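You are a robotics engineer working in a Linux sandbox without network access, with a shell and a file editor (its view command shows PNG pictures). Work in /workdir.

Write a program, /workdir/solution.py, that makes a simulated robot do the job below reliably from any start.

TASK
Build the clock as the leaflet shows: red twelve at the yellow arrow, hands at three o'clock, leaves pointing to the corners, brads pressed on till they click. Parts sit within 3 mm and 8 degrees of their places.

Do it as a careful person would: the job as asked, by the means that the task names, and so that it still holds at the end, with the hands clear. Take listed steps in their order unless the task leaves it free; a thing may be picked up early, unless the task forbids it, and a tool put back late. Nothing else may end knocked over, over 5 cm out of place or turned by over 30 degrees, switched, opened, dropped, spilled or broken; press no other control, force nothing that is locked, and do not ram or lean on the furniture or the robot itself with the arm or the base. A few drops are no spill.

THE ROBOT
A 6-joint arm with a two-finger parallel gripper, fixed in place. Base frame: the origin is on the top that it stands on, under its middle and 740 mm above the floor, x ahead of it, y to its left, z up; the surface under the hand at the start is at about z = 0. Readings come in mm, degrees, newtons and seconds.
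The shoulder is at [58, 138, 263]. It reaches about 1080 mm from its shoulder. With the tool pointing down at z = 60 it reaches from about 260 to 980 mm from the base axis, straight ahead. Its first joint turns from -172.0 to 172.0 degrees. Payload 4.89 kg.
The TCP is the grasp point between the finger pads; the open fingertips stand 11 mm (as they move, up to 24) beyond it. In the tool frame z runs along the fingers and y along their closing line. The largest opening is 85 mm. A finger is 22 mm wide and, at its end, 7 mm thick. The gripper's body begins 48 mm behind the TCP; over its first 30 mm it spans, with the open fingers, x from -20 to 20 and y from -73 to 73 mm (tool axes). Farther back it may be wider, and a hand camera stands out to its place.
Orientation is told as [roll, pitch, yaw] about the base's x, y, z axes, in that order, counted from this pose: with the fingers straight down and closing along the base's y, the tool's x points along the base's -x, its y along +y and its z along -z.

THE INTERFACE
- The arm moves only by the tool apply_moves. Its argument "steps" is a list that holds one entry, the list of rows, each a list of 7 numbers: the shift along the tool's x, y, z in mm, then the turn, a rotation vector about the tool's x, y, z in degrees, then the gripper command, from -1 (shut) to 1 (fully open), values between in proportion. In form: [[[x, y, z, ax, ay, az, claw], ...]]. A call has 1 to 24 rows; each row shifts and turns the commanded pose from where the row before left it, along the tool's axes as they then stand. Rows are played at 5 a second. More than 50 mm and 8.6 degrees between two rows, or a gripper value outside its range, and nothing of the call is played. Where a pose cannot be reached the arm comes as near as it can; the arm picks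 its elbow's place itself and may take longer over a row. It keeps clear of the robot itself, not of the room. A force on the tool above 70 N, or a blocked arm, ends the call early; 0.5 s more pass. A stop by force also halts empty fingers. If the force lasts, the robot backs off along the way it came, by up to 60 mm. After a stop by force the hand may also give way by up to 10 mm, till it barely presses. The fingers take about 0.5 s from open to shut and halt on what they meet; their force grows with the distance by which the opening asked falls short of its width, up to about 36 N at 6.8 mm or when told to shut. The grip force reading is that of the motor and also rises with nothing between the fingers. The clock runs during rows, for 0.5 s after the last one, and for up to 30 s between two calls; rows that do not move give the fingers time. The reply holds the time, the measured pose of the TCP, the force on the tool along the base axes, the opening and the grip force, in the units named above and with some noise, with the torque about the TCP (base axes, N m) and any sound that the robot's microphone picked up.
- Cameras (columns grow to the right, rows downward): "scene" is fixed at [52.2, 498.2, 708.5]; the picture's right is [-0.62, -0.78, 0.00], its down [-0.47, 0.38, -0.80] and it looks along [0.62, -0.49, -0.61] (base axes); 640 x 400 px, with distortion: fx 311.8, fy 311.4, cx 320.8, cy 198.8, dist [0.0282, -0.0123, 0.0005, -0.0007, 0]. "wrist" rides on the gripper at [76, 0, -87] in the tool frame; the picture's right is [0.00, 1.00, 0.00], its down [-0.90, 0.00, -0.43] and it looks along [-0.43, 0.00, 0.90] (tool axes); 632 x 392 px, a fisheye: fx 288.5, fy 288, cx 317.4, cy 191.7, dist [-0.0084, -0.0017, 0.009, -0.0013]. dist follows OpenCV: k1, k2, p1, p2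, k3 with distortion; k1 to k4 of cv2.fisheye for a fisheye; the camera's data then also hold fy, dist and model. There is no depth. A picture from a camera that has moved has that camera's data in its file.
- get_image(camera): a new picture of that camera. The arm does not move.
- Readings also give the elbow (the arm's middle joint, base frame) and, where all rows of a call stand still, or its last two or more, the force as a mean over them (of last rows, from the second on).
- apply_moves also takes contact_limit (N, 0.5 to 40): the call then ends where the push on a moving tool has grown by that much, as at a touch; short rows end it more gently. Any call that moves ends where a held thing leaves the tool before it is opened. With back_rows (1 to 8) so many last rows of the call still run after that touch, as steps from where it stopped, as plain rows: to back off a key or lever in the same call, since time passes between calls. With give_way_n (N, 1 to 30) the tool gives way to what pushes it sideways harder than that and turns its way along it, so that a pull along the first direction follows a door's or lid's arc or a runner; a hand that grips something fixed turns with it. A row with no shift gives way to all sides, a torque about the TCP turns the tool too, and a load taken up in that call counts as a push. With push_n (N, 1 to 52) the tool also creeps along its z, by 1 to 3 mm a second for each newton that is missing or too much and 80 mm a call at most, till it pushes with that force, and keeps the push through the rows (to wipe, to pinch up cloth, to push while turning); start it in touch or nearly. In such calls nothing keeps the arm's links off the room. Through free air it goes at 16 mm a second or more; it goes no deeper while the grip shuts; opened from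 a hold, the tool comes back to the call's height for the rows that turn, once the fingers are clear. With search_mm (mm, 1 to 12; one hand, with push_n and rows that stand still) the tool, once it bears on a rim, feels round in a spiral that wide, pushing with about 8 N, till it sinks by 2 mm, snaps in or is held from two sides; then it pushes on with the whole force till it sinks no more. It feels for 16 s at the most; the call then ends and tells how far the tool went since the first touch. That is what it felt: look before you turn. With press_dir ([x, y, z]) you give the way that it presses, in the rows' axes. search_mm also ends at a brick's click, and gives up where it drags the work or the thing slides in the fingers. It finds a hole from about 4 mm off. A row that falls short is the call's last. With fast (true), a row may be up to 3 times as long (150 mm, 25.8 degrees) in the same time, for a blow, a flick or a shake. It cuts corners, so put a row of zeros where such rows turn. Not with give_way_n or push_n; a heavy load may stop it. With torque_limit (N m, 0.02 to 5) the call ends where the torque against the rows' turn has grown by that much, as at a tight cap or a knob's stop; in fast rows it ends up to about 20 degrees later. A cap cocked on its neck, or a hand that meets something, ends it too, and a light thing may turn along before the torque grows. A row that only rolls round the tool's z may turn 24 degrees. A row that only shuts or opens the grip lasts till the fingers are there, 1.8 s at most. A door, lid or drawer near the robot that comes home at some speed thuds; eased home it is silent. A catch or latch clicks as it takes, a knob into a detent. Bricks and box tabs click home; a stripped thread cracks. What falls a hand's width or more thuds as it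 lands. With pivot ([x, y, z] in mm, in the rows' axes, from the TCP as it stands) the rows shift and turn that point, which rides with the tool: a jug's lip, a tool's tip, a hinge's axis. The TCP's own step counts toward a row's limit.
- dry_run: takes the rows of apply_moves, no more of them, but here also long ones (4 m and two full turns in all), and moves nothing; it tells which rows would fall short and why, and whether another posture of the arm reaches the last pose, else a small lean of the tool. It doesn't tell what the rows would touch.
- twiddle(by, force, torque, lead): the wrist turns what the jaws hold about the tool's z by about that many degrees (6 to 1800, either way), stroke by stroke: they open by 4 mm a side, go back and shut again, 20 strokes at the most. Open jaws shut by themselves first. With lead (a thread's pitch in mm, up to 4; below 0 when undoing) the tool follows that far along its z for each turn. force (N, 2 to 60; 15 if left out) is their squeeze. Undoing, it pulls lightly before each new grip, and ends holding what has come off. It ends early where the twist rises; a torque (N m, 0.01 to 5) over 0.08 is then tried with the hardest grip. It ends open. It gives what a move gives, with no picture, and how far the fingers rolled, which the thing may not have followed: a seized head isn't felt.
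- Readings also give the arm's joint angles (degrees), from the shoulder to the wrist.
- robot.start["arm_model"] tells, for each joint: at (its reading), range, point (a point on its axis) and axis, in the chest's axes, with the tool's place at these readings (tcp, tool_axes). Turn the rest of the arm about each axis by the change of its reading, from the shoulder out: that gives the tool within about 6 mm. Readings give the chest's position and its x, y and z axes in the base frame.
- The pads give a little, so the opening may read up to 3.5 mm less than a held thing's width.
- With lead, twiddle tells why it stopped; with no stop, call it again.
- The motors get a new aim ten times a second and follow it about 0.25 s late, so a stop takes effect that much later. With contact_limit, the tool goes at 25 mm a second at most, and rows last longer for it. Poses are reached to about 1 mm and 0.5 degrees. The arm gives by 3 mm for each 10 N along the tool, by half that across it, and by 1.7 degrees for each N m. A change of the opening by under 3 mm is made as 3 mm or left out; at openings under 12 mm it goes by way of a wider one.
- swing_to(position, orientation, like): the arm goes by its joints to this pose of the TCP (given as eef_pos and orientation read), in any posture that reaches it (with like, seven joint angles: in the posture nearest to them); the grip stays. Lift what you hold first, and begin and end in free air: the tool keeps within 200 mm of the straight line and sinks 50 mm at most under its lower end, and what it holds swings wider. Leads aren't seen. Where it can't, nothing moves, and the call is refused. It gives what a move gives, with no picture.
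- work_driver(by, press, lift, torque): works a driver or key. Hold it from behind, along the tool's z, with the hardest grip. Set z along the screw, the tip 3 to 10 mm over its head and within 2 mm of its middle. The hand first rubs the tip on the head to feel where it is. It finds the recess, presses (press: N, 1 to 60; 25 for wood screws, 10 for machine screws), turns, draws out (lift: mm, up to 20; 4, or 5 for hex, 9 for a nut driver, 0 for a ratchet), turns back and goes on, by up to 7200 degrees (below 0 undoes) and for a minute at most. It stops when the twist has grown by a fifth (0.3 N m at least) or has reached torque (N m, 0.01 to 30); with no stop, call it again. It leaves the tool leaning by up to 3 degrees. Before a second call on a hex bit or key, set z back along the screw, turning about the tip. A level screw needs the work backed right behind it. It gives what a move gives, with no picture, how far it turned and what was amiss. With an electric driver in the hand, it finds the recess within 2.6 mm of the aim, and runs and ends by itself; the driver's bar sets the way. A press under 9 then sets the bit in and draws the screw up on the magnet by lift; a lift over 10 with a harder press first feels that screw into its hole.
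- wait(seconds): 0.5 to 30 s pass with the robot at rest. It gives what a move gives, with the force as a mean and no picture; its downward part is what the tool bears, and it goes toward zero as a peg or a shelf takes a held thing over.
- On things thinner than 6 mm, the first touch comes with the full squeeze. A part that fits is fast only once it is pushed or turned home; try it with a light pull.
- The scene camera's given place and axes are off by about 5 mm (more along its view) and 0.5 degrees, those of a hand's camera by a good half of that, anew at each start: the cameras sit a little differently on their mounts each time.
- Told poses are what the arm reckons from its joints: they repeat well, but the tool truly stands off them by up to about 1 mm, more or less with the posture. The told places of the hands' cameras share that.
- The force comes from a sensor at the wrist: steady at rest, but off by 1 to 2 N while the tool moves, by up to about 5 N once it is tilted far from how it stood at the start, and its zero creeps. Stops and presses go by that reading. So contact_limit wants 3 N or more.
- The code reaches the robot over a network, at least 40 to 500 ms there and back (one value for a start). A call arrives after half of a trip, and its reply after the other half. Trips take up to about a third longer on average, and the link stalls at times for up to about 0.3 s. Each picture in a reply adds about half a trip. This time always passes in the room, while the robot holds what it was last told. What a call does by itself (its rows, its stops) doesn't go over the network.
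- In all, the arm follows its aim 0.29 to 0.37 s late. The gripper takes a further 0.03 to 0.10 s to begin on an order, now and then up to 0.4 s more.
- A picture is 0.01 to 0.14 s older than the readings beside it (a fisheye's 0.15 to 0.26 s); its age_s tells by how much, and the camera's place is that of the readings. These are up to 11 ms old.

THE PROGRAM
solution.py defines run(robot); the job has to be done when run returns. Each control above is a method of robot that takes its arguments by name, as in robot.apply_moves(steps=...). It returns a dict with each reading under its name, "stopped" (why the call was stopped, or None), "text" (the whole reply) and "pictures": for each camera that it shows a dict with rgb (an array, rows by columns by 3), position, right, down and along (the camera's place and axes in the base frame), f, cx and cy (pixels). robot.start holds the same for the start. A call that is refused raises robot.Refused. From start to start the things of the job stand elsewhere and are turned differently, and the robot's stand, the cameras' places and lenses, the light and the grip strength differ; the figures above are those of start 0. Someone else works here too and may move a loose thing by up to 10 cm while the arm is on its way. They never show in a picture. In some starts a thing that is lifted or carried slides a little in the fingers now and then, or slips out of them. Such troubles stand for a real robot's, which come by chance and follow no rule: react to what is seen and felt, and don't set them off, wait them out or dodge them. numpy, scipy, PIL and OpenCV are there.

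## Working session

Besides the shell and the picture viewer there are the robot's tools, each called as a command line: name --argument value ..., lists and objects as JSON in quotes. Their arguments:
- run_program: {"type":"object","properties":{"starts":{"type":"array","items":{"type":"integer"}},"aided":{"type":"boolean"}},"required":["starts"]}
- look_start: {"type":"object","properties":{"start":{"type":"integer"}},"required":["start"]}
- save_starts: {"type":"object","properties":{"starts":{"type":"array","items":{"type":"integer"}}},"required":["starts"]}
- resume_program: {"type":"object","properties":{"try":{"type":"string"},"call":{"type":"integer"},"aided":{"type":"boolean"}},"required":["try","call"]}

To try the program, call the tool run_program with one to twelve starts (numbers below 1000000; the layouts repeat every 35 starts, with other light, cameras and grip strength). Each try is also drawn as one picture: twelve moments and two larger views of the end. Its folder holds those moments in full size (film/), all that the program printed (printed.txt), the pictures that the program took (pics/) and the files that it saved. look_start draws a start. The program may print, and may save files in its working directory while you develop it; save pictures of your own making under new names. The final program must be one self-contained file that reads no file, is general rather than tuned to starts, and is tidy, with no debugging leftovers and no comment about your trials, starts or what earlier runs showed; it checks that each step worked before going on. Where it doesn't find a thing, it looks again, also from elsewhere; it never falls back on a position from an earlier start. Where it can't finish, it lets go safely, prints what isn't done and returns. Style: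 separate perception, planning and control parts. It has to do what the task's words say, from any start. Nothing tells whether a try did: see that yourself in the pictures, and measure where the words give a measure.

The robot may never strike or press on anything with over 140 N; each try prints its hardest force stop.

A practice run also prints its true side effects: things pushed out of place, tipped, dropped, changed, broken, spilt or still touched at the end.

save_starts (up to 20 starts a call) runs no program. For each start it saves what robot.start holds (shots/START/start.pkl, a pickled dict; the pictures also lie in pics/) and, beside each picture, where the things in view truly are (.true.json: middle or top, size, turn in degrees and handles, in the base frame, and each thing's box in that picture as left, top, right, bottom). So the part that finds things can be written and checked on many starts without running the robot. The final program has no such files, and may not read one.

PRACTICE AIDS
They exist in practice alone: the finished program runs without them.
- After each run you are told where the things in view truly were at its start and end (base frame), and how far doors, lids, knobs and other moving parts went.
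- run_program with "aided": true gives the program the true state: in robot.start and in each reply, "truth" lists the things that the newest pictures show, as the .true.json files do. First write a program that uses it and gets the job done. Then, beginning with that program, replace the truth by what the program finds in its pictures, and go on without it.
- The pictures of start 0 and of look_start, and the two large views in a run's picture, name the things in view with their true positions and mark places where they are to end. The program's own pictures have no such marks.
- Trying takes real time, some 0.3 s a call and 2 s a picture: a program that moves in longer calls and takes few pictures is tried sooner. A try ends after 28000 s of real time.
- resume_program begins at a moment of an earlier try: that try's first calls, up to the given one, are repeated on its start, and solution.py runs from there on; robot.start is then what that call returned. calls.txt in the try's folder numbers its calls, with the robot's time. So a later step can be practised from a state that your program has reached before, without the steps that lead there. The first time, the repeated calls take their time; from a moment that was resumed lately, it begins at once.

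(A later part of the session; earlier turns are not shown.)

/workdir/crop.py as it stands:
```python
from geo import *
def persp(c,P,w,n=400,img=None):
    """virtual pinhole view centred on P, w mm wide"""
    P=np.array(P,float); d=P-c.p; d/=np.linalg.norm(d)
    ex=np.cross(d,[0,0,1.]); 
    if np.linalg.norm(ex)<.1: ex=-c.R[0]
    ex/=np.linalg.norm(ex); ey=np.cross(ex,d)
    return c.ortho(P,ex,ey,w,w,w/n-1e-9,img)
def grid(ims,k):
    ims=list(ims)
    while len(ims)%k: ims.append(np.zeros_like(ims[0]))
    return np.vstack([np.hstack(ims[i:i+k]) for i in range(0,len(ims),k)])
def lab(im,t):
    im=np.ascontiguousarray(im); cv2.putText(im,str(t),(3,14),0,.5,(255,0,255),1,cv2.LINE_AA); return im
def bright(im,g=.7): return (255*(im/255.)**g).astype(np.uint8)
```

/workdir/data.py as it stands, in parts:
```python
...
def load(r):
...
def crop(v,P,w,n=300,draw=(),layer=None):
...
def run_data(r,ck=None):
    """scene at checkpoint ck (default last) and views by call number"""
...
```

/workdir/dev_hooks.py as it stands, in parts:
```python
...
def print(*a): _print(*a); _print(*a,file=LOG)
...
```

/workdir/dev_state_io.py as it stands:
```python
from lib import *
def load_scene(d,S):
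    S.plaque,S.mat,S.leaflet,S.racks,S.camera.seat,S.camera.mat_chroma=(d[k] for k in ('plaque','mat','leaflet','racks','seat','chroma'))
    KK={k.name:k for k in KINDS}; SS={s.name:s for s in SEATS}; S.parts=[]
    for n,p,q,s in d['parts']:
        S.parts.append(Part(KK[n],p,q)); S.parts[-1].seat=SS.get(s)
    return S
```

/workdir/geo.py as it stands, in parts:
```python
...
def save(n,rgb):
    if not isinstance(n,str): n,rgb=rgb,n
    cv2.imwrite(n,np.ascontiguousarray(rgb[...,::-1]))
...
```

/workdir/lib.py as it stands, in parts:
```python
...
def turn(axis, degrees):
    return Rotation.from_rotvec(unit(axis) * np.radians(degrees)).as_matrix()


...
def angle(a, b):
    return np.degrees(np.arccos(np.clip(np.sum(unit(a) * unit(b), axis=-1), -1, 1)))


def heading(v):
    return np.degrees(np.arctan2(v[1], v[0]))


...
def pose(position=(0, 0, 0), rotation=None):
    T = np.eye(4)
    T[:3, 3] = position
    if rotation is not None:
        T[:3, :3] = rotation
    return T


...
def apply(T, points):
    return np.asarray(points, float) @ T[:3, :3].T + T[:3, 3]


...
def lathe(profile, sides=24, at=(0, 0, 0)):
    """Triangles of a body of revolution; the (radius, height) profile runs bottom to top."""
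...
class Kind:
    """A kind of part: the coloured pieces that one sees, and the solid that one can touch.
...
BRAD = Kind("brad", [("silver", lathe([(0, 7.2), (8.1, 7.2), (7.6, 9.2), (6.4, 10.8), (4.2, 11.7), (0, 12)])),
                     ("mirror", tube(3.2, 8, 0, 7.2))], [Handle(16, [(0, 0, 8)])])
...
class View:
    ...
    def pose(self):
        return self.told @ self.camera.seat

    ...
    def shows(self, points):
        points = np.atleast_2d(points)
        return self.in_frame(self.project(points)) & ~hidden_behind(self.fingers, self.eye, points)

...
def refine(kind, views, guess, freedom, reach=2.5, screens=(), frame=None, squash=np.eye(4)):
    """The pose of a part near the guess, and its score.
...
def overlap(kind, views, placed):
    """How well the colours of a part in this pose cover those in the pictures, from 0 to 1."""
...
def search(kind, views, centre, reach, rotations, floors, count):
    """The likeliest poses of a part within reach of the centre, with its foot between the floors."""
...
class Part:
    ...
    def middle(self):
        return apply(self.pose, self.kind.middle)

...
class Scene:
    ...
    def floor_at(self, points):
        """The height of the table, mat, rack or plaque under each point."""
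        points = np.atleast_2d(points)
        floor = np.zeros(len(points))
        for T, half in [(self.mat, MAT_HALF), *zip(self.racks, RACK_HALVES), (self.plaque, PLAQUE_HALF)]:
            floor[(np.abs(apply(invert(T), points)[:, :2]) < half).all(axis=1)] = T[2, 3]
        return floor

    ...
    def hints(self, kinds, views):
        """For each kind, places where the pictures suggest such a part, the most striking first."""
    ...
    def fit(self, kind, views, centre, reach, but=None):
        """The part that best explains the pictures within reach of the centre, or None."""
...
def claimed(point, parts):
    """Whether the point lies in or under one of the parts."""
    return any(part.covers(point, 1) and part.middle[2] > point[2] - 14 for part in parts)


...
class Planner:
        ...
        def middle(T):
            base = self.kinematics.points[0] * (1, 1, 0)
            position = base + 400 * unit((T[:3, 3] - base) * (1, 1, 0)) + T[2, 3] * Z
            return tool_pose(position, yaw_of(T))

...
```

run_program --starts '[35,36,38,40,42,43]' --aided true

```text
start 35: the program ran to its end; ended at 427 s after 246 calls; force stops 0; side effects: none; picture: runs/051_start35/film.png
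truly, at the start (base frame, mm): clock plaque middle [477.0, 88.0, 35.0], turned -135.0 degrees; cream dial ring middle [318.0, -85.0, 12.0], turned -95.0 degrees; short hour hand middle [600.0, 253.0, 13.0], turned -45.0 degrees; long minute hand middle [667.0, 320.0, 12.0], turned -45.0 degrees; gold gear middle [718.0, 131.0, 14.0], turned -135.0 degrees; teal gear middle [654.0, 194.0, 14.0], turned -135.0 degrees; orange gear middle [935.0, 229.0, 10.0], turned -53.0 degrees; wooden bobbin middle [822.0, 325.0, 15.0], turned -94.0 degrees; white gear middle [788.0, 125.0, 14.0], turned -36.0 degrees; wooden bobbin middle [779.0, 258.0, 15.0], turned -85.0 degrees; red cast flower middle [421.0, -180.0, 28.0], turned -135.0 degrees; yellow cast flower middle [326.0, -356.0, 16.0], turned -49.0 degrees; red cast flower middle [458.0, -240.0, 16.0], turned -134.0 degrees; blue cast flower middle [497.0, -111.0, 18.0], turned -89.0 degrees; green leaf sprig middle [236.0, 85.0, 12.0], turned -71.0 degrees; green leaf sprig middle [422.0, -306.0, 14.0], turned 5.0 degrees
truly, at the end (base frame, mm): clock plaque middle [477.0, 88.0, 35.0], turned -135.0 degrees; cream dial ring middle [318.0, -85.0, 12.0], turned -95.0 degrees; short hour hand middle [600.0, 253.0, 13.0], turned -45.0 degrees; long minute hand middle [667.0, 320.0, 12.0], turned -45.0 degrees; gold gear middle [718.0, 131.0, 14.0], turned -135.0 degrees; teal gear middle [654.0, 194.0, 14.0], turned -135.0 degrees; orange gear middle [935.0, 229.0, 10.0], turned -53.0 degrees; wooden bobbin middle [822.0, 325.0, 15.0], turned -94.0 degrees; white gear middle [788.0, 125.0, 14.0], turned -36.0 degrees; wooden bobbin middle [779.0, 258.0, 15.0], turned -85.0 degrees; red cast flower middle [421.0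, -180.0, 28.0], turned -135.0 degrees; yellow cast flower middle [326.0, -356.0, 16.0], turned -49.0 degrees; red cast flower middle [458.0, -240.0, 16.0], turned -134.0 degrees; blue cast flower middle [497.0, -111.0, 18.0], turned -89.0 degrees; green leaf sprig middle [236.0, 85.0, 12.0], turned -71.0 degrees; green leaf sprig middle [422.0, -306.0, 14.0], turned 5.0 degrees

start 36: the program ran to its end; ended at 436 s after 240 calls; force stops 0; side effects: none; picture: runs/051_start36/film.png
truly, at the start (base frame, mm): clock plaque middle [442.0, 53.0, 35.0], turned -135.0 degrees; cream dial ring middle [283.0, -120.0, 12.0], turned -95.0 degrees; short hour hand middle [565.0, 218.0, 13.0], turned -45.0 degrees; long minute hand middle [631.0, 285.0, 12.0], turned -45.0 degrees; gold gear middle [680.0, 97.0, 14.0], turned -37.0 degrees; teal gear middle [618.0, 190.0, 14.0], turned 21.0 degrees; orange gear middle [820.0, 286.0, 12.0], turned 50.0 degrees; wooden bobbin middle [692.0, 199.0, 15.0], turned 73.0 degrees; white gear middle [894.0, 204.0, 10.0], turned 61.0 degrees; wooden bobbin middle [745.0, 211.0, 15.0], turned -124.0 degrees; red cast flower middle [392.0, -312.0, 16.0], turned 77.0 degrees; yellow cast flower middle [351.0, -364.0, 16.0], turned -29.0 degrees; red cast flower middle [336.0, -265.0, 28.0], turned -135.0 degrees; blue cast flower middle [435.0, -166.0, 28.0], turned -135.0 degrees; green leaf sprig middle [173.0, -193.0, 26.0], turned 135.0 degrees; green leaf sprig middle [160.0, -299.0, 14.0], turned -65.0 degrees
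truly, at the end (base frame, mm): clock plaque middle [442.0, 53.0, 35.0], turned -135.0 degrees; cream dial ring middle [283.0, -120.0, 12.0], turned -95.0 degrees; short hour hand middle [565.0, 218.0, 12.0], turned -45.0 degrees; long minute hand middle [631.0, 285.0, 12.0], turned -45.0 degrees; gold gear middle [680.0, 97.0, 14.0], turned -37.0 degrees; teal gear middle [618.0, 190.0, 14.0], turned 21.0 degrees; orange gear middle [820.0, 286.0, 12.0], turned 50.0 degrees; wooden bobbin middle [692.0, 199.0, 14.0], turned 72.0 degrees; white gear middle [894.0, 204.0, 10.0], turned 61.0 degrees; wooden bobbin middle [745.0, 211.0, 14.0], turned -124.0 degrees; red cast flower middle [392.0, -312.0, 16.0], turned 77.0 degrees; yellow cast flower middle [351.0, -364.0, 16.0], turned -29.0 degrees; red cast flower middle [336.0, -265.0, 28.0], turned -135.0 degrees; blue cast flower middle [435.0, -166.0, 28.0], turned -135.0 degrees; green leaf sprig middle [173.0, -193.0, 26.0], turned 135.0 degrees; green leaf sprig middle [160.0, -299.0, 14.0], turned -65.0 degrees

start 38: the program ran to its end; ended at 465 s after 242 calls; force stops 0; side effects: none; picture: runs/051_start38/film.png
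truly, at the start (base frame, mm): clock plaque middle [443.0, 61.0, 35.0], turned -134.0 degrees; cream dial ring middle [286.0, -113.0, 12.0], turned -94.0 degrees; short hour hand middle [564.0, 228.0, 13.0], turned -44.0 degrees; long minute hand middle [631.0, 295.0, 12.0], turned -44.0 degrees; gold gear middle [685.0, 122.0, 14.0], turned 131.0 degrees; teal gear middle [619.0, 169.0, 14.0], turned -134.0 degrees; orange gear middle [801.0, 167.0, 14.0], turned 83.0 degrees; white gear middle [780.0, 301.0, 14.0], turned -142.0 degrees; wooden bobbin middle [836.0, 250.0, 15.0], turned 107.0 degrees; red cast flower middle [291.0, -306.0, 28.0], turned -135.0 degrees; yellow cast flower middle [411.0, -266.0, 16.0], turned 136.0 degrees; red cast flower middle [390.0, -328.0, 16.0], turned -158.0 degrees; blue cast flower middle [438.0, -158.0, 28.0], turned -134.0 degrees; green leaf sprig middle [177.0, -187.0, 26.0], turned 136.0 degrees; green leaf sprig middle [227.0, -236.0, 26.0], turned 136.0 degrees; silver brad middle [634.0, 42.0, 14.0], turned -134.0 degrees
truly, at the end (base frame, mm): clock plaque middle [443.0, 61.0, 35.0], turned -134.0 degrees; cream dial ring middle [286.0, -113.0, 12.0], turned -94.0 degrees; gold gear middle [685.0, 122.0, 14.0], turned 131.0 degrees; teal gear middle [619.0, 169.0, 14.0], turned -134.0 degrees; red cast flower middle [291.0, -306.0, 28.0], turned -135.0 degrees; yellow cast flower middle [411.0, -266.0, 16.0], turned 136.0 degrees; red cast flower middle [390.0, -328.0, 16.0], turned -158.0 degrees; blue cast flower middle [438.0, -158.0, 28.0], turned -134.0 degrees; green leaf sprig middle [177.0, -187.0, 26.0], turned 136.0 degrees; green leaf sprig middle [227.0, -236.0, 26.0], turned 136.0 degrees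; silver brad middle [642.0, -12.0, 16.0], turned -100.0 degrees; silver brad middle [578.0, 78.0, 36.0], turned 102.0 degrees; silver brad middle [487.0, 85.0, 37.0], turned 118.0 degrees; clock leaflet middle [654.0, -159.0, 133.0], turned -135.0 degrees; clock project board middle [465.0, 40.0, 4.0], turned -134.0 degrees; flower holder middle [365.0, -233.0, 17.0], turned -134.0 degrees

start 40: the program ran to its end; ended at 397 s after 242 calls; force stops 0; side effects: none; picture: runs/051_start40/film.png
truly, at the start (base frame, mm): clock plaque middle [442.0, 53.0, 35.0], turned -135.0 degrees; cream dial ring middle [283.0, -120.0, 12.0], turned -95.0 degrees; short hour hand middle [565.0, 218.0, 13.0], turned -45.0 degrees; long minute hand middle [632.0, 285.0, 12.0], turned -45.0 degrees; gold gear middle [682.0, 95.0, 14.0], turned -135.0 degrees; teal gear middle [610.0, 147.0, 14.0], turned -55.0 degrees; orange gear middle [779.0, 153.0, 14.0], turned 36.0 degrees; wooden bobbin middle [765.0, 344.0, 7.0], turned -43.0 degrees; white gear middle [878.0, 163.0, 6.0], turned -150.0 degrees; wooden bobbin middle [726.0, 97.0, 15.0], turned 142.0 degrees; red cast flower middle [385.0, -216.0, 28.0], turned -135.0 degrees; yellow cast flower middle [264.0, -341.0, 24.0], turned 88.0 degrees; red cast flower middle [381.0, -342.0, 16.0], turned 171.0 degrees; blue cast flower middle [435.0, -166.0, 28.0], turned -135.0 degrees; green leaf sprig middle [173.0, -193.0, 26.0], turned 135.0 degrees; green leaf sprig middle [212.0, -294.0, 22.0], turned -44.0 degrees
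truly, at the end (base frame, mm): clock plaque middle [442.0, 53.0, 35.0], turned -135.0 degrees; cream dial ring middle [283.0, -120.0, 12.0], turned -95.0 degrees; short hour hand middle [565.0, 218.0, 12.0], turned -45.0 degrees; long minute hand middle [632.0, 285.0, 12.0], turned -45.0 degrees; gold gear middle [682.0, 95.0, 14.0], turned -135.0 degrees; teal gear middle [610.0, 147.0, 14.0], turned -55.0 degrees; orange gear middle [779.0, 153.0, 14.0], turned 36.0 degrees; wooden bobbin middle [765.0, 344.0, 7.0], turned -43.0 degrees; white gear middle [878.0, 163.0, 6.0], turned -150.0 degrees; wooden bobbin middle [726.0, 97.0, 14.0], turned 142.0 degrees; red cast flower middle [385.0, -216.0, 28.0], turned -135.0 degrees; red cast flower middle [381.0, -342.0, 16.0], turned 171.0 degrees; blue cast flower middle [435.0, -166.0, 28.0], turned -135.0 degrees; green leaf sprig middle [173.0, -193.0, 26.0], turned 135.0 degrees; green leaf sprig middle [212.0, -294.0, 22.0], turned -44.0 degrees; silver brad middle [383.0, 99.0, 34.0], turned -1.0 degrees

start 42: the program ran to its end; ended at 423 s after 241 calls; force stops 0; side effects: none; picture: runs/051_start42/film.png
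truly, at the start (base frame, mm): clock plaque middle [442.0, 53.0, 35.0], turned -135.0 degrees; cream dial ring middle [283.0, -120.0, 12.0], turned -95.0 degrees; short hour hand middle [565.0, 218.0, 13.0], turned -45.0 degrees; long minute hand middle [632.0, 285.0, 12.0], turned -45.0 degrees; gold gear middle [652.0, 90.0, 14.0], turned 28.0 degrees; teal gear middle [601.0, 157.0, 14.0], turned 80.0 degrees; orange gear middle [735.0, 261.0, 14.0], turned -34.0 degrees; wooden bobbin middle [866.0, 155.0, 7.0], turned -46.0 degrees; white gear middle [762.0, 106.0, 14.0], turned 142.0 degrees; wooden bobbin middle [623.0, 227.0, 15.0], turned 153.0 degrees; red cast flower middle [315.0, -364.0, 16.0], turned 97.0 degrees; yellow cast flower middle [265.0, -296.0, 24.0], turned -132.0 degrees; red cast flower middle [336.0, -265.0, 28.0], turned -69.0 degrees; blue cast flower middle [435.0, -166.0, 28.0], turned -135.0 degrees; green leaf sprig middle [173.0, -193.0, 26.0], turned 135.0 degrees; green leaf sprig middle [374.0, -332.0, 14.0], turned -95.0 degrees
truly, at the end (base frame, mm): clock plaque middle [442.0, 53.0, 35.0], turned -135.0 degrees; cream dial ring middle [283.0, -120.0, 12.0], turned -95.0 degrees; short hour hand middle [565.0, 218.0, 12.0], turned -45.0 degrees; long minute hand middle [632.0, 285.0, 12.0], turned -45.0 degrees; gold gear middle [652.0, 90.0, 14.0], turned 28.0 degrees; teal gear middle [601.0, 157.0, 14.0], turned 80.0 degrees; orange gear middle [735.0, 261.0, 14.0], turned -34.0 degrees; wooden bobbin middle [866.0, 155.0, 7.0], turned -46.0 degrees; white gear middle [762.0, 106.0, 14.0], turned 142.0 degrees; wooden bobbin middle [623.0, 227.0, 14.0], turned 153.0 degrees; red cast flower middle [315.0, -364.0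, 16.0], turned 97.0 degrees; yellow cast flower middle [265.0, -296.0, 24.0], turned -132.0 degrees; red cast flower middle [336.0, -265.0, 28.0], turned -69.0 degrees; green leaf sprig middle [173.0, -193.0, 26.0], turned 135.0 degrees; silver brad middle [556.0, 314.0, 16.0], turned -17.0 degrees; silver brad middle [484.0, 122.0, 34.0], turned 129.0 degrees

start 43: the program ran to its end; ended at 395 s after 240 calls; force stops 0; side effects: none; picture: runs/051_start43/film.png
truly, at the start (base frame, mm): clock plaque middle [477.0, 88.0, 35.0], turned -135.0 degrees; cream dial ring middle [318.0, -85.0, 12.0], turned -95.0 degrees; short hour hand middle [600.0, 253.0, 13.0], turned -45.0 degrees; long minute hand middle [667.0, 320.0, 12.0], turned -45.0 degrees; gold gear middle [718.0, 131.0, 14.0], turned -135.0 degrees; teal gear middle [619.0, 228.0, 14.0], turned 54.0 degrees; orange gear middle [795.0, 195.0, 14.0], turned -23.0 degrees; wooden bobbin middle [815.0, 334.0, 15.0], turned -30.0 degrees; white gear middle [905.0, 245.0, 14.0], turned -4.0 degrees; wooden bobbin middle [745.0, 243.0, 15.0], turned 0.0 degrees; red cast flower middle [443.0, -272.0, 16.0], turned 168.0 degrees; yellow cast flower middle [306.0, -313.0, 24.0], turned -165.0 degrees; red cast flower middle [378.0, -337.0, 16.0], turned 15.0 degrees; blue cast flower middle [470.0, -131.0, 28.0], turned -135.0 degrees; green leaf sprig middle [209.0, -158.0, 26.0], turned 135.0 degrees; green leaf sprig middle [274.0, -259.0, 22.0], turned 58.0 degrees
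truly, at the end (base frame, mm): clock plaque middle [477.0, 88.0, 35.0], turned -135.0 degrees; cream dial ring middle [318.0, -85.0, 12.0], turned -95.0 degrees; short hour hand middle [600.0, 253.0, 13.0], turned -45.0 degrees; long minute hand middle [667.0, 320.0, 12.0], turned -45.0 degrees; gold gear middle [718.0, 131.0, 14.0], turned -135.0 degrees; teal gear middle [619.0, 228.0, 14.0], turned 54.0 degrees; orange gear middle [795.0, 195.0, 14.0], turned -23.0 degrees; wooden bobbin middle [815.0, 334.0, 15.0], turned -30.0 degrees; white gear middle [905.0, 245.0, 14.0], turned -4.0 degrees; wooden bobbin middle [745.0, 243.0, 15.0], turned 0.0 degrees; red cast flower middle [443.0, -272.0, 16.0], turned 168.0 degrees; yellow cast flower middle [306.0, -313.0, 24.0], turned -165.0 degrees; red cast flower middle [378.0, -337.0, 16.0], turned 15.0 degrees; blue cast flower middle [470.0, -131.0, 28.0], turned -135.0 degrees; green leaf sprig middle [209.0, -158.0, 26.0], turned 135.0 degrees; green leaf sprig middle [274.0, -259.0, 22.0], turned 58.0 degrees
```

```bash
cd /workdir && grep -h "^drop" runs/051_*/log.txt | cut -c1-330 | head -3; cat > t_drop.py <<'E'
import lib; lib.note=lambda *a:None
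from data import *
def drops():
    for r in sorted(glob.glob('runs/05[1]_*')):
        r=r.split('/')[1]
        for k,d in enumerate(pickle.load(open(f'runs/{r}/drops.pkl','rb'))):
            S,V=run_data(r,d['ck']); t=d['truth'][0] if d['truth'] else None
            yield f'{r[-2:]}.{k}',S,[V[n] for n in d['far']],[V[n] for n in d['near']],t,d['spot']
if __name__=='__main__':
    ims=[]
    for name,S,far,near,t,spot in drops():
        print(name,spot.round(),t and (t['centre'],t['yaw'],t.get('tilt'),t['size']))
        if t: ims+=[lab(crop(v,t['centre'],30,105),f"{name} {t.get('tilt')}" if v is near[0] else '') for v in (near+near)[:4]]
    save('v/a.png',grid(ims,12))
E
OMP_NUM_THREADS=1 python3 t_drop.py
```

```text
drop 0 [540.79 307.98  67.34] []
drop 1 [532.88 165.69  75.76] []
drop 2 [541.1  307.23  64.44] []
35.0 [541. 308.  67.] None
35.1 [533. 166.  76.] None
35.2 [541. 307.  64.] None
35.3 [454.  41.  93.] None
35.4 [566. -34.  23.] None
36.0 [540. 289.  70.] None
36.1 [490.  78.  74.] None
36.2 [540. 289.  57.] None
36.3 [630.  32.  23.] None
36.4 [534. -24.  21.] None
38.0 [712. 241.  63.] None
38.1 [497.  88.  74.] None
38.2 [527. 287.  81.] ([718.0, 283.0, 14.0], -159.0, 180, [16.0, 16.0, 12.0])
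38.3 [539.  69.  75.] ([578.0, 78.0, 36.0], 102.0, 86, [16.0, 16.0, 12.0])
38.4 [604.  -0.  62.] ([642.0, -12.0, 16.0], -100.0, 90, [16.0, 16.0, 12.0])
40.0 [678. 214.  74.] None
40.1 [411. 102.  74.] None
40.2 [546. -68.  55.] None
40.3 [424. 123.  95.] None
40.4 [ 515. -105.   66.] None
42.0 [529. 278.  62.] ([555.0, 314.0, 16.0], -18.0, 87, [16.0, 16.0, 12.0])
42.1 [511.  33.  87.] None
42.2 [ 494. -119.   23.] None
42.3 [496. 120.  85.] None
42.4 [506. 272.  64.] None
43.0 [559. 312.  73.] None
43.1 [498. 168.  93.] None
43.2 [541. 307.  62.] None
43.3 [531.  70.  71.] None
43.4 [533. -68.  23.] None
```

View /workdir/v/a.png

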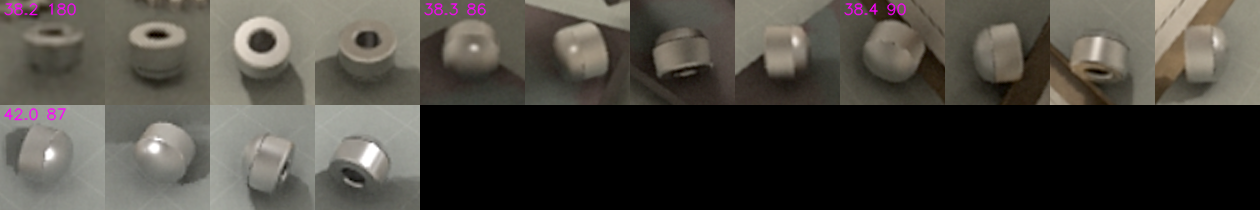

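```bash
cd /workdir && cat > t1.py <<'E'
from t_drop import *
ims=[];out={}
for name,S,far,near,t,spot in drops():
    c=np.array(t['centre'] if t else [*spot[:2],S.floor_at(spot)[0]+8],float)
    vs=far+near
    H=[h for h in S.hints([BRAD],vs)[BRAD] if np.linalg.norm(h-c)<90 and not claimed(h,S.parts)][:3]
    fits=sorted(filter(None,[S.fit(BRAD,vs,h,11) for h in H]),key=lambda f:-f.quality)
    out[name]=[(f.middle,f.tilt,f.quality) for f in fits]
    print(name,[(f.middle.round(),round(f.tilt),round(f.quality,2)) for f in fits],flush=True)
    v=min(vs,key=lambda v:angle(c-v.eye,-Z)+abs(np.linalg.norm(c-v.eye)-200)/10)
    ims.append(lab(crop(v,c,160,212,[(BRAD,f.pose) for f in fits[:1]]),name))
pickle.dump(out,open('/tmp/dropfits.pkl','wb'))
save('v/a.png',grid(ims,6))
E
OMP_NUM_THREADS=1 timeout 570 python3 t1.py
```

```text
35.0 [(array([506., 284.,  18.]), 0, np.float64(0.85)), (array([508., 284.,  14.]), 30, np.float64(0.73)), (array([620., 325.,  12.]), 180, np.float64(0.13))]
35.1 [(array([537., 166.,  34.]), 0, np.float64(1.18)), (array([506., 240.,  25.]), 103, np.float64(0.37)), (array([590., 194.,  14.]), 0, np.float64(0.16))]
35.2 [(array([483., 311.,   6.]), 0, np.float64(1.0)), (array([507., 284.,  16.]), 40, np.float64(0.85)), (array([509., 284.,  14.]), 29, np.float64(0.74))]
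35.3 [(array([428.,  29.,  34.]), 180, 0.85), (array([428.,  -0.,  35.]), 180, np.float64(0.24)), (array([386.,  94.,  23.]), 20, np.float64(0.19))]
35.4 [(array([566., -33.,  14.]), 0, np.float64(1.07)), (array([484.,  -3.,  32.]), 180, np.float64(0.18)), (array([ 517., -114.,   45.]), 135, np.float64(0.18))]
36.0 [(array([574., 285.,  14.]), 180, 0.85), (array([574., 285.,  14.]), 180, 0.85), (array([530., 309.,  19.]), 34, np.float64(0.18))]
36.1 [(array([488.,  77.,  34.]), 0, np.float64(1.32)), (array([498.,  -1.,  32.]), 0, np.float64(0.19)), (array([470.,  76.,  29.]), 0, np.float64(0.17))]
36.2 [(array([546., 246.,  17.]), 0, np.float64(0.9)), (array([574., 285.,  14.]), 180, 0.85), (array([574., 285.,  14.]), 180, 0.85)]
36.3 [(array([630.,  33.,  14.]), 0, np.float64(1.18)), (array([694.,   9.,   9.]), 101, np.float64(0.67)), (array([641.,  67.,  11.]), 0, np.float64(0.22))]
36.4 [(array([535., -24.,  15.]), 0, np.float64(1.17)), (array([545., -23.,  15.]), 88, np.float64(0.2)), (array([448., -36.,  34.]), 171, np.float64(0.14))]
38.0 [(array([718., 283.,  14.]), 180, 0.85), (array([745., 238.,  17.]), 0, np.float64(0.16)), (array([705., 262.,  15.]), 0, np.float64(0.16))]
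38.1 [(array([487.,  86.,  37.]), 0, np.float64(0.89)), (array([487.,  85.,  37.]), 0, np.float64(0.85)), (array([499.,   8.,  32.]), 0, np.float64(0.2))]
38.2 [(array([718., 283.,  14.]), 180, 0.85), (array([718., 283.,  14.]), 180, 0.85), (array([744., 346.,  12.]), 0, np.float64(0.21))]
38.3 [(array([579.,  78.,  36.]), 21, np.float64(0.92)), (array([493.,  87.,  25.]), 0, np.float64(0.49)), (array([627., 131.,  21.]), 36, np.float64(0.12))]
38.4 [(array([643., -13.,  16.]), 42, np.float64(0.66)), (array([665.,  50.,  13.]), 0, np.float64(0.23)), (array([616.,  22.,  11.]), 0, np.float64(0.2))]
40.0 [(array([628., 188.,  14.]), 0, np.float64(1.26)), (array([628., 188.,  14.]), 0, np.float64(1.26)), (array([704., 211.,  19.]), 30, np.float64(0.14))]
40.1 [(array([383.,  99.,  34.]), 180, 0.85), (array([383.,  99.,  34.]), 180, 0.85), (array([355.,  60.,  34.]), 0, np.float64(0.18))]
40.2 [(array([ 451., -105.,   14.]), 0, np.float64(1.2)), (array([585., -55.,  14.]), 180, 0.85), (array([535., -56.,  17.]), 39, np.float64(0.24))]
40.3 [(array([383.,  99.,  34.]), 180, 0.85), (array([383.,  99.,  34.]), 180, 0.85), (array([338., 127.,  15.]), 0, np.float64(0.53))]
40.4 [(array([584., -55.,  14.]), 180, 0.85), (array([ 507., -134.,   14.]), 180, 0.85), (array([ 506., -134.,   14.]), 180, 0.85)]
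42.0 [(array([557., 316.,  16.]), 0, np.float64(0.92)), (array([635., 331.,  13.]), 180, np.float64(0.14)), (array([603., 385.,  19.]), 132, np.float64(0.14))]
42.1 [(array([516.,  33.,  34.]), 0, np.float64(1.32)), (array([580.,  40.,  14.]), 0, np.float64(0.99)), (array([577.,  16.,  17.]), 80, np.float64(0.11))]
42.2 [(array([ 494., -118.,   14.]), 0, np.float64(1.15)), (array([ 472., -162.,    7.]), 0, np.float64(0.31)), (array([421., -77.,  37.]), 0, np.float64(0.17))]
42.3 [(array([516.,  33.,  34.]), 0, np.float64(1.28)), (array([485., 122.,  34.]), 180, 0.85), (array([554., 184.,  11.]), 0, np.float64(0.23))]
42.4 [(array([463., 235.,  14.]), 0, np.float64(1.32)), (array([463., 235.,  14.]), 0, np.float64(1.31)), (array([557., 316.,  17.]), 0, np.float64(0.97))]
43.0 [(array([590., 319.,  14.]), 180, 0.85), (array([590., 319.,  14.]), 180, 0.85), (array([620., 356.,  18.]), 60, np.float64(0.07))]
43.1 [(array([491., 165.,  35.]), 0, np.float64(1.33)), (array([567., 215.,   9.]), 0, np.float64(0.14)), (array([547., 232.,  14.]), 120, np.float64(0.11))]
43.2 [(array([504., 270.,  15.]), 0, np.float64(1.17)), (array([504., 270.,  15.]), 0, np.float64(1.15)), (array([590., 319.,  14.]), 180, 0.85)]
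43.3 [(array([548.,  91.,  35.]), 180, 0.85), (array([483.,  -4.,  32.]), 0, np.float64(0.17)), (array([606.,  64.,  18.]), 44, np.float64(0.14))]
43.4 [(array([533., -68.,  15.]), 0, np.float64(1.14)), (array([455., -40.,  35.]), 180, np.float64(0.16)), (array([484.,  -2.,  33.]), 0, np.float64(0.15))]
```

View /workdir/v/a.png

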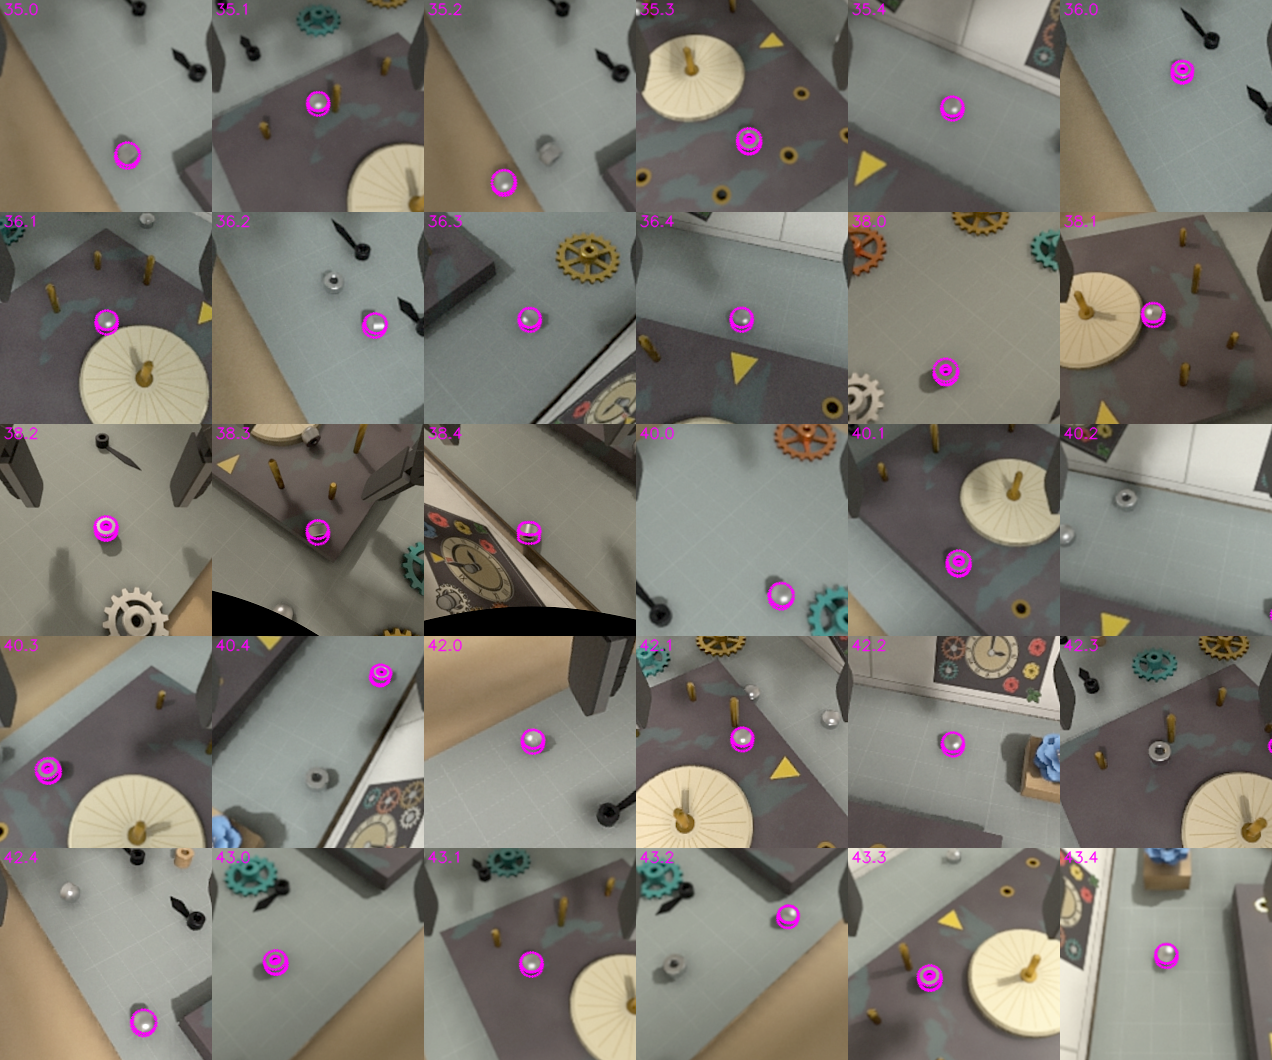

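```bash
cd /workdir && cat > t_ly.py <<'E'
from t_drop import *
CASES={'35.0':(507,284,16),'35.2':(507,284,16),'36.2':(546,246,16),'38.1':(487,85,36),'38.3':(578,78,36),'38.4':(642,-12,16),'42.0':(555,314,16),
 '35.1':(537,166,34),'36.3':(630,33,14),'40.0':(628,188,14),'42.2':(494,-118,14),'43.2':(504,270,14),'43.4':(533,-68,14),'35.4':(566,-33,14)}
def cases():
    for name,S,far,near,t,spot in drops():
        if name in CASES:
            c=np.array(CASES[name],float); vs=[v for v in near if v.shows(c)[0]]
            yield name,S,vs,c
    S,V=run_data('050_start85',473)
    yield '85a',S,[V[563],V[567],V[572]],np.array((603.5,129,16))
    yield '85b',S,[V[626],V[629],V[632],V[636]],np.array((397,110,44.))
if __name__=='__main__':
    dome=lathe([(0, 7.2), (8.1, 7.2), (7.6, 9.2), (6.4, 10.8), (4.2, 11.7), (0, 12)])
    L=Kind('l',[('silver',dome),('silver',lathe([(0,0),(8,0),(8,7.2)])),('black',lathe([(0,-.1),(3.2,-.1)]))],[])
    ims=[]
    for name,S,vs,c in cases():
        screens=S.screens(c); fl=c[2]-8 if name not in list(CASES)[7:] else c[2]-6
        rot=np.array([turn(Z,a)@turn(Y,88) for a in range(0,360,10)])
        res=[]
        for g in search(L,vs,c,7,rot,(fl,fl),5):
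            g[2,3]+=fl+8-apply(g,L.middle)[2]
            pl,sc=refine(L,vs,g,[2,2,.3,0,0,12],2.5,screens); res.append((sc,overlap(L,vs,pl),pl))
        res.sort(key=lambda r:-r[0]-r[1])
        g=pose((*c[:2],fl)); pl,sc=refine(L,vs,g,[2,2,.3,0,0,0],2.5,screens); pl2,sc2=refine(BRAD,vs,g,[2,2,.3,0,0,0],2.5,screens)
        print(name,len(vs),[(round(heading(p[:3,2])),round(s,2),round(o,2)) for s,o,p in res],'up',round(sc,2),round(overlap(L,vs,pl),2),'old',round(sc2,2),round(overlap(BRAD,vs,pl2),2),flush=True)
        ims+=[lab(crop(v,c,30,158,[(L,res[0][2])]),name if v is vs[0] else '') for v in (vs+vs)[:4]]
    save('v/a.png',grid(ims,8))
E
OMP_NUM_THREADS=1 timeout 570 python3 t_ly.py | sed 's/np.float64//g'
```

```text
35.0 4 [(54, (0.26), (0.41)), (127, (0.15), (0.38)), (1, (0.14), (0.37)), (-41, (0.12), (0.38)), (-81, (0.1), (0.35))] up 0.13 0.32 old 0.16 0.49
35.1 4 [(127, (0.18), (0.28)), (153, (0.19), (0.27)), (22, (0.19), (0.27)), (-133, (0.17), (0.27)), (-32, (0.17), (0.27))] up 0.33 0.27 old 0.43 0.59
35.2 4 [(54, (0.27), (0.4)), (135, (0.15), (0.37)), (-20, (0.14), (0.37)), (-163, (0.15), (0.36)), (-75, (0.11), (0.34))] up 0.12 0.31 old 0.16 0.5
35.4 4 [(177, (0.19), (0.4)), (30, (0.17), (0.41)), (148, (0.16), (0.4)), (-36, (0.16), (0.4)), (-124, (0.14), (0.41))] up 0.3 0.4 old 0.39 0.64
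36.2 4 [(106, (0.35), (0.4)), (-42, (0.21), (0.36)), (-74, (0.25), (0.31)), (27, (0.19), (0.36)), (-154, (0.19), (0.36))] up 0.16 0.34 old 0.21 0.56
36.3 4 [(30, (0.2), (0.41)), (-60, (0.19), (0.41)), (-166, (0.21), (0.39)), (75, (0.19), (0.4)), (-109, (0.19), (0.4))] up 0.35 0.41 old 0.45 0.65
38.1 4 [(-165, (0.25), (0.27)), (-154, (0.24), (0.26)), (148, (0.21), (0.25)), (-70, (0.19), (0.24)), (-42, (0.18), (0.24))] up 0.15 0.18 old 0.22 0.46
38.3 4 [(-178, (0.38), (0.31)), (2, (0.31), (0.25)), (35, (0.22), (0.29)), (65, (0.21), (0.29)), (-133, (0.2), (0.29))] up 0.2 0.27 old 0.23 0.6
38.4 4 [(168, (0.38), (0.25)), (-40, (0.18), (0.22)), (18, (0.17), (0.22)), (-137, (0.17), (0.22)), (-84, (0.15), (0.23))] up 0.14 0.2 old 0.18 0.36
40.0 4 [(-55, (0.22), (0.41)), (5, (0.19), (0.41)), (-100, (0.2), (0.41)), (120, (0.19), (0.41)), (177, (0.18), (0.39))] up 0.34 0.41 old 0.46 0.7
42.0 4 [(-116, (0.37), (0.4)), (65, (0.29), (0.35)), (100, (0.2), (0.38)), (-43, (0.2), (0.37)), (142, (0.2), (0.37))] up 0.22 0.36 old 0.26 0.59
42.2 4 [(-175, (0.22), (0.35)), (-28, (0.21), (0.37)), (-54, (0.2), (0.36)), (150, (0.21), (0.36)), (20, (0.19), (0.37))] up 0.37 0.37 old 0.47 0.61
43.2 4 [(-59, (0.17), (0.42)), (93, (0.17), (0.41)), (-53, (0.16), (0.41)), (-176, (0.18), (0.39)), (122, (0.15), (0.42))] up 0.3 0.41 old 0.4 0.68
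43.4 4 [(178, (0.19), (0.41)), (63, (0.18), (0.42)), (150, (0.18), (0.42)), (-147, (0.14), (0.42)), (-32, (0.14), (0.41))] up 0.29 0.41 old 0.39 0.65
85a 3 [(54, (0.14), (0.3)), (-26, (0.15), (0.29)), (161, (0.12), (0.3)), (-4, (0.12), (0.29)), (-143, (0.12), (0.27))] up 0.11 0.29 old 0.17 0.48
85b 4 [(88, (0.28), (0.24)), (148, (0.17), (0.26)), (16, (0.15), (0.27)), (-167, (0.16), (0.26)), (-22, (0.16), (0.25))] up 0.18 0.25 old 0.22 0.34
```

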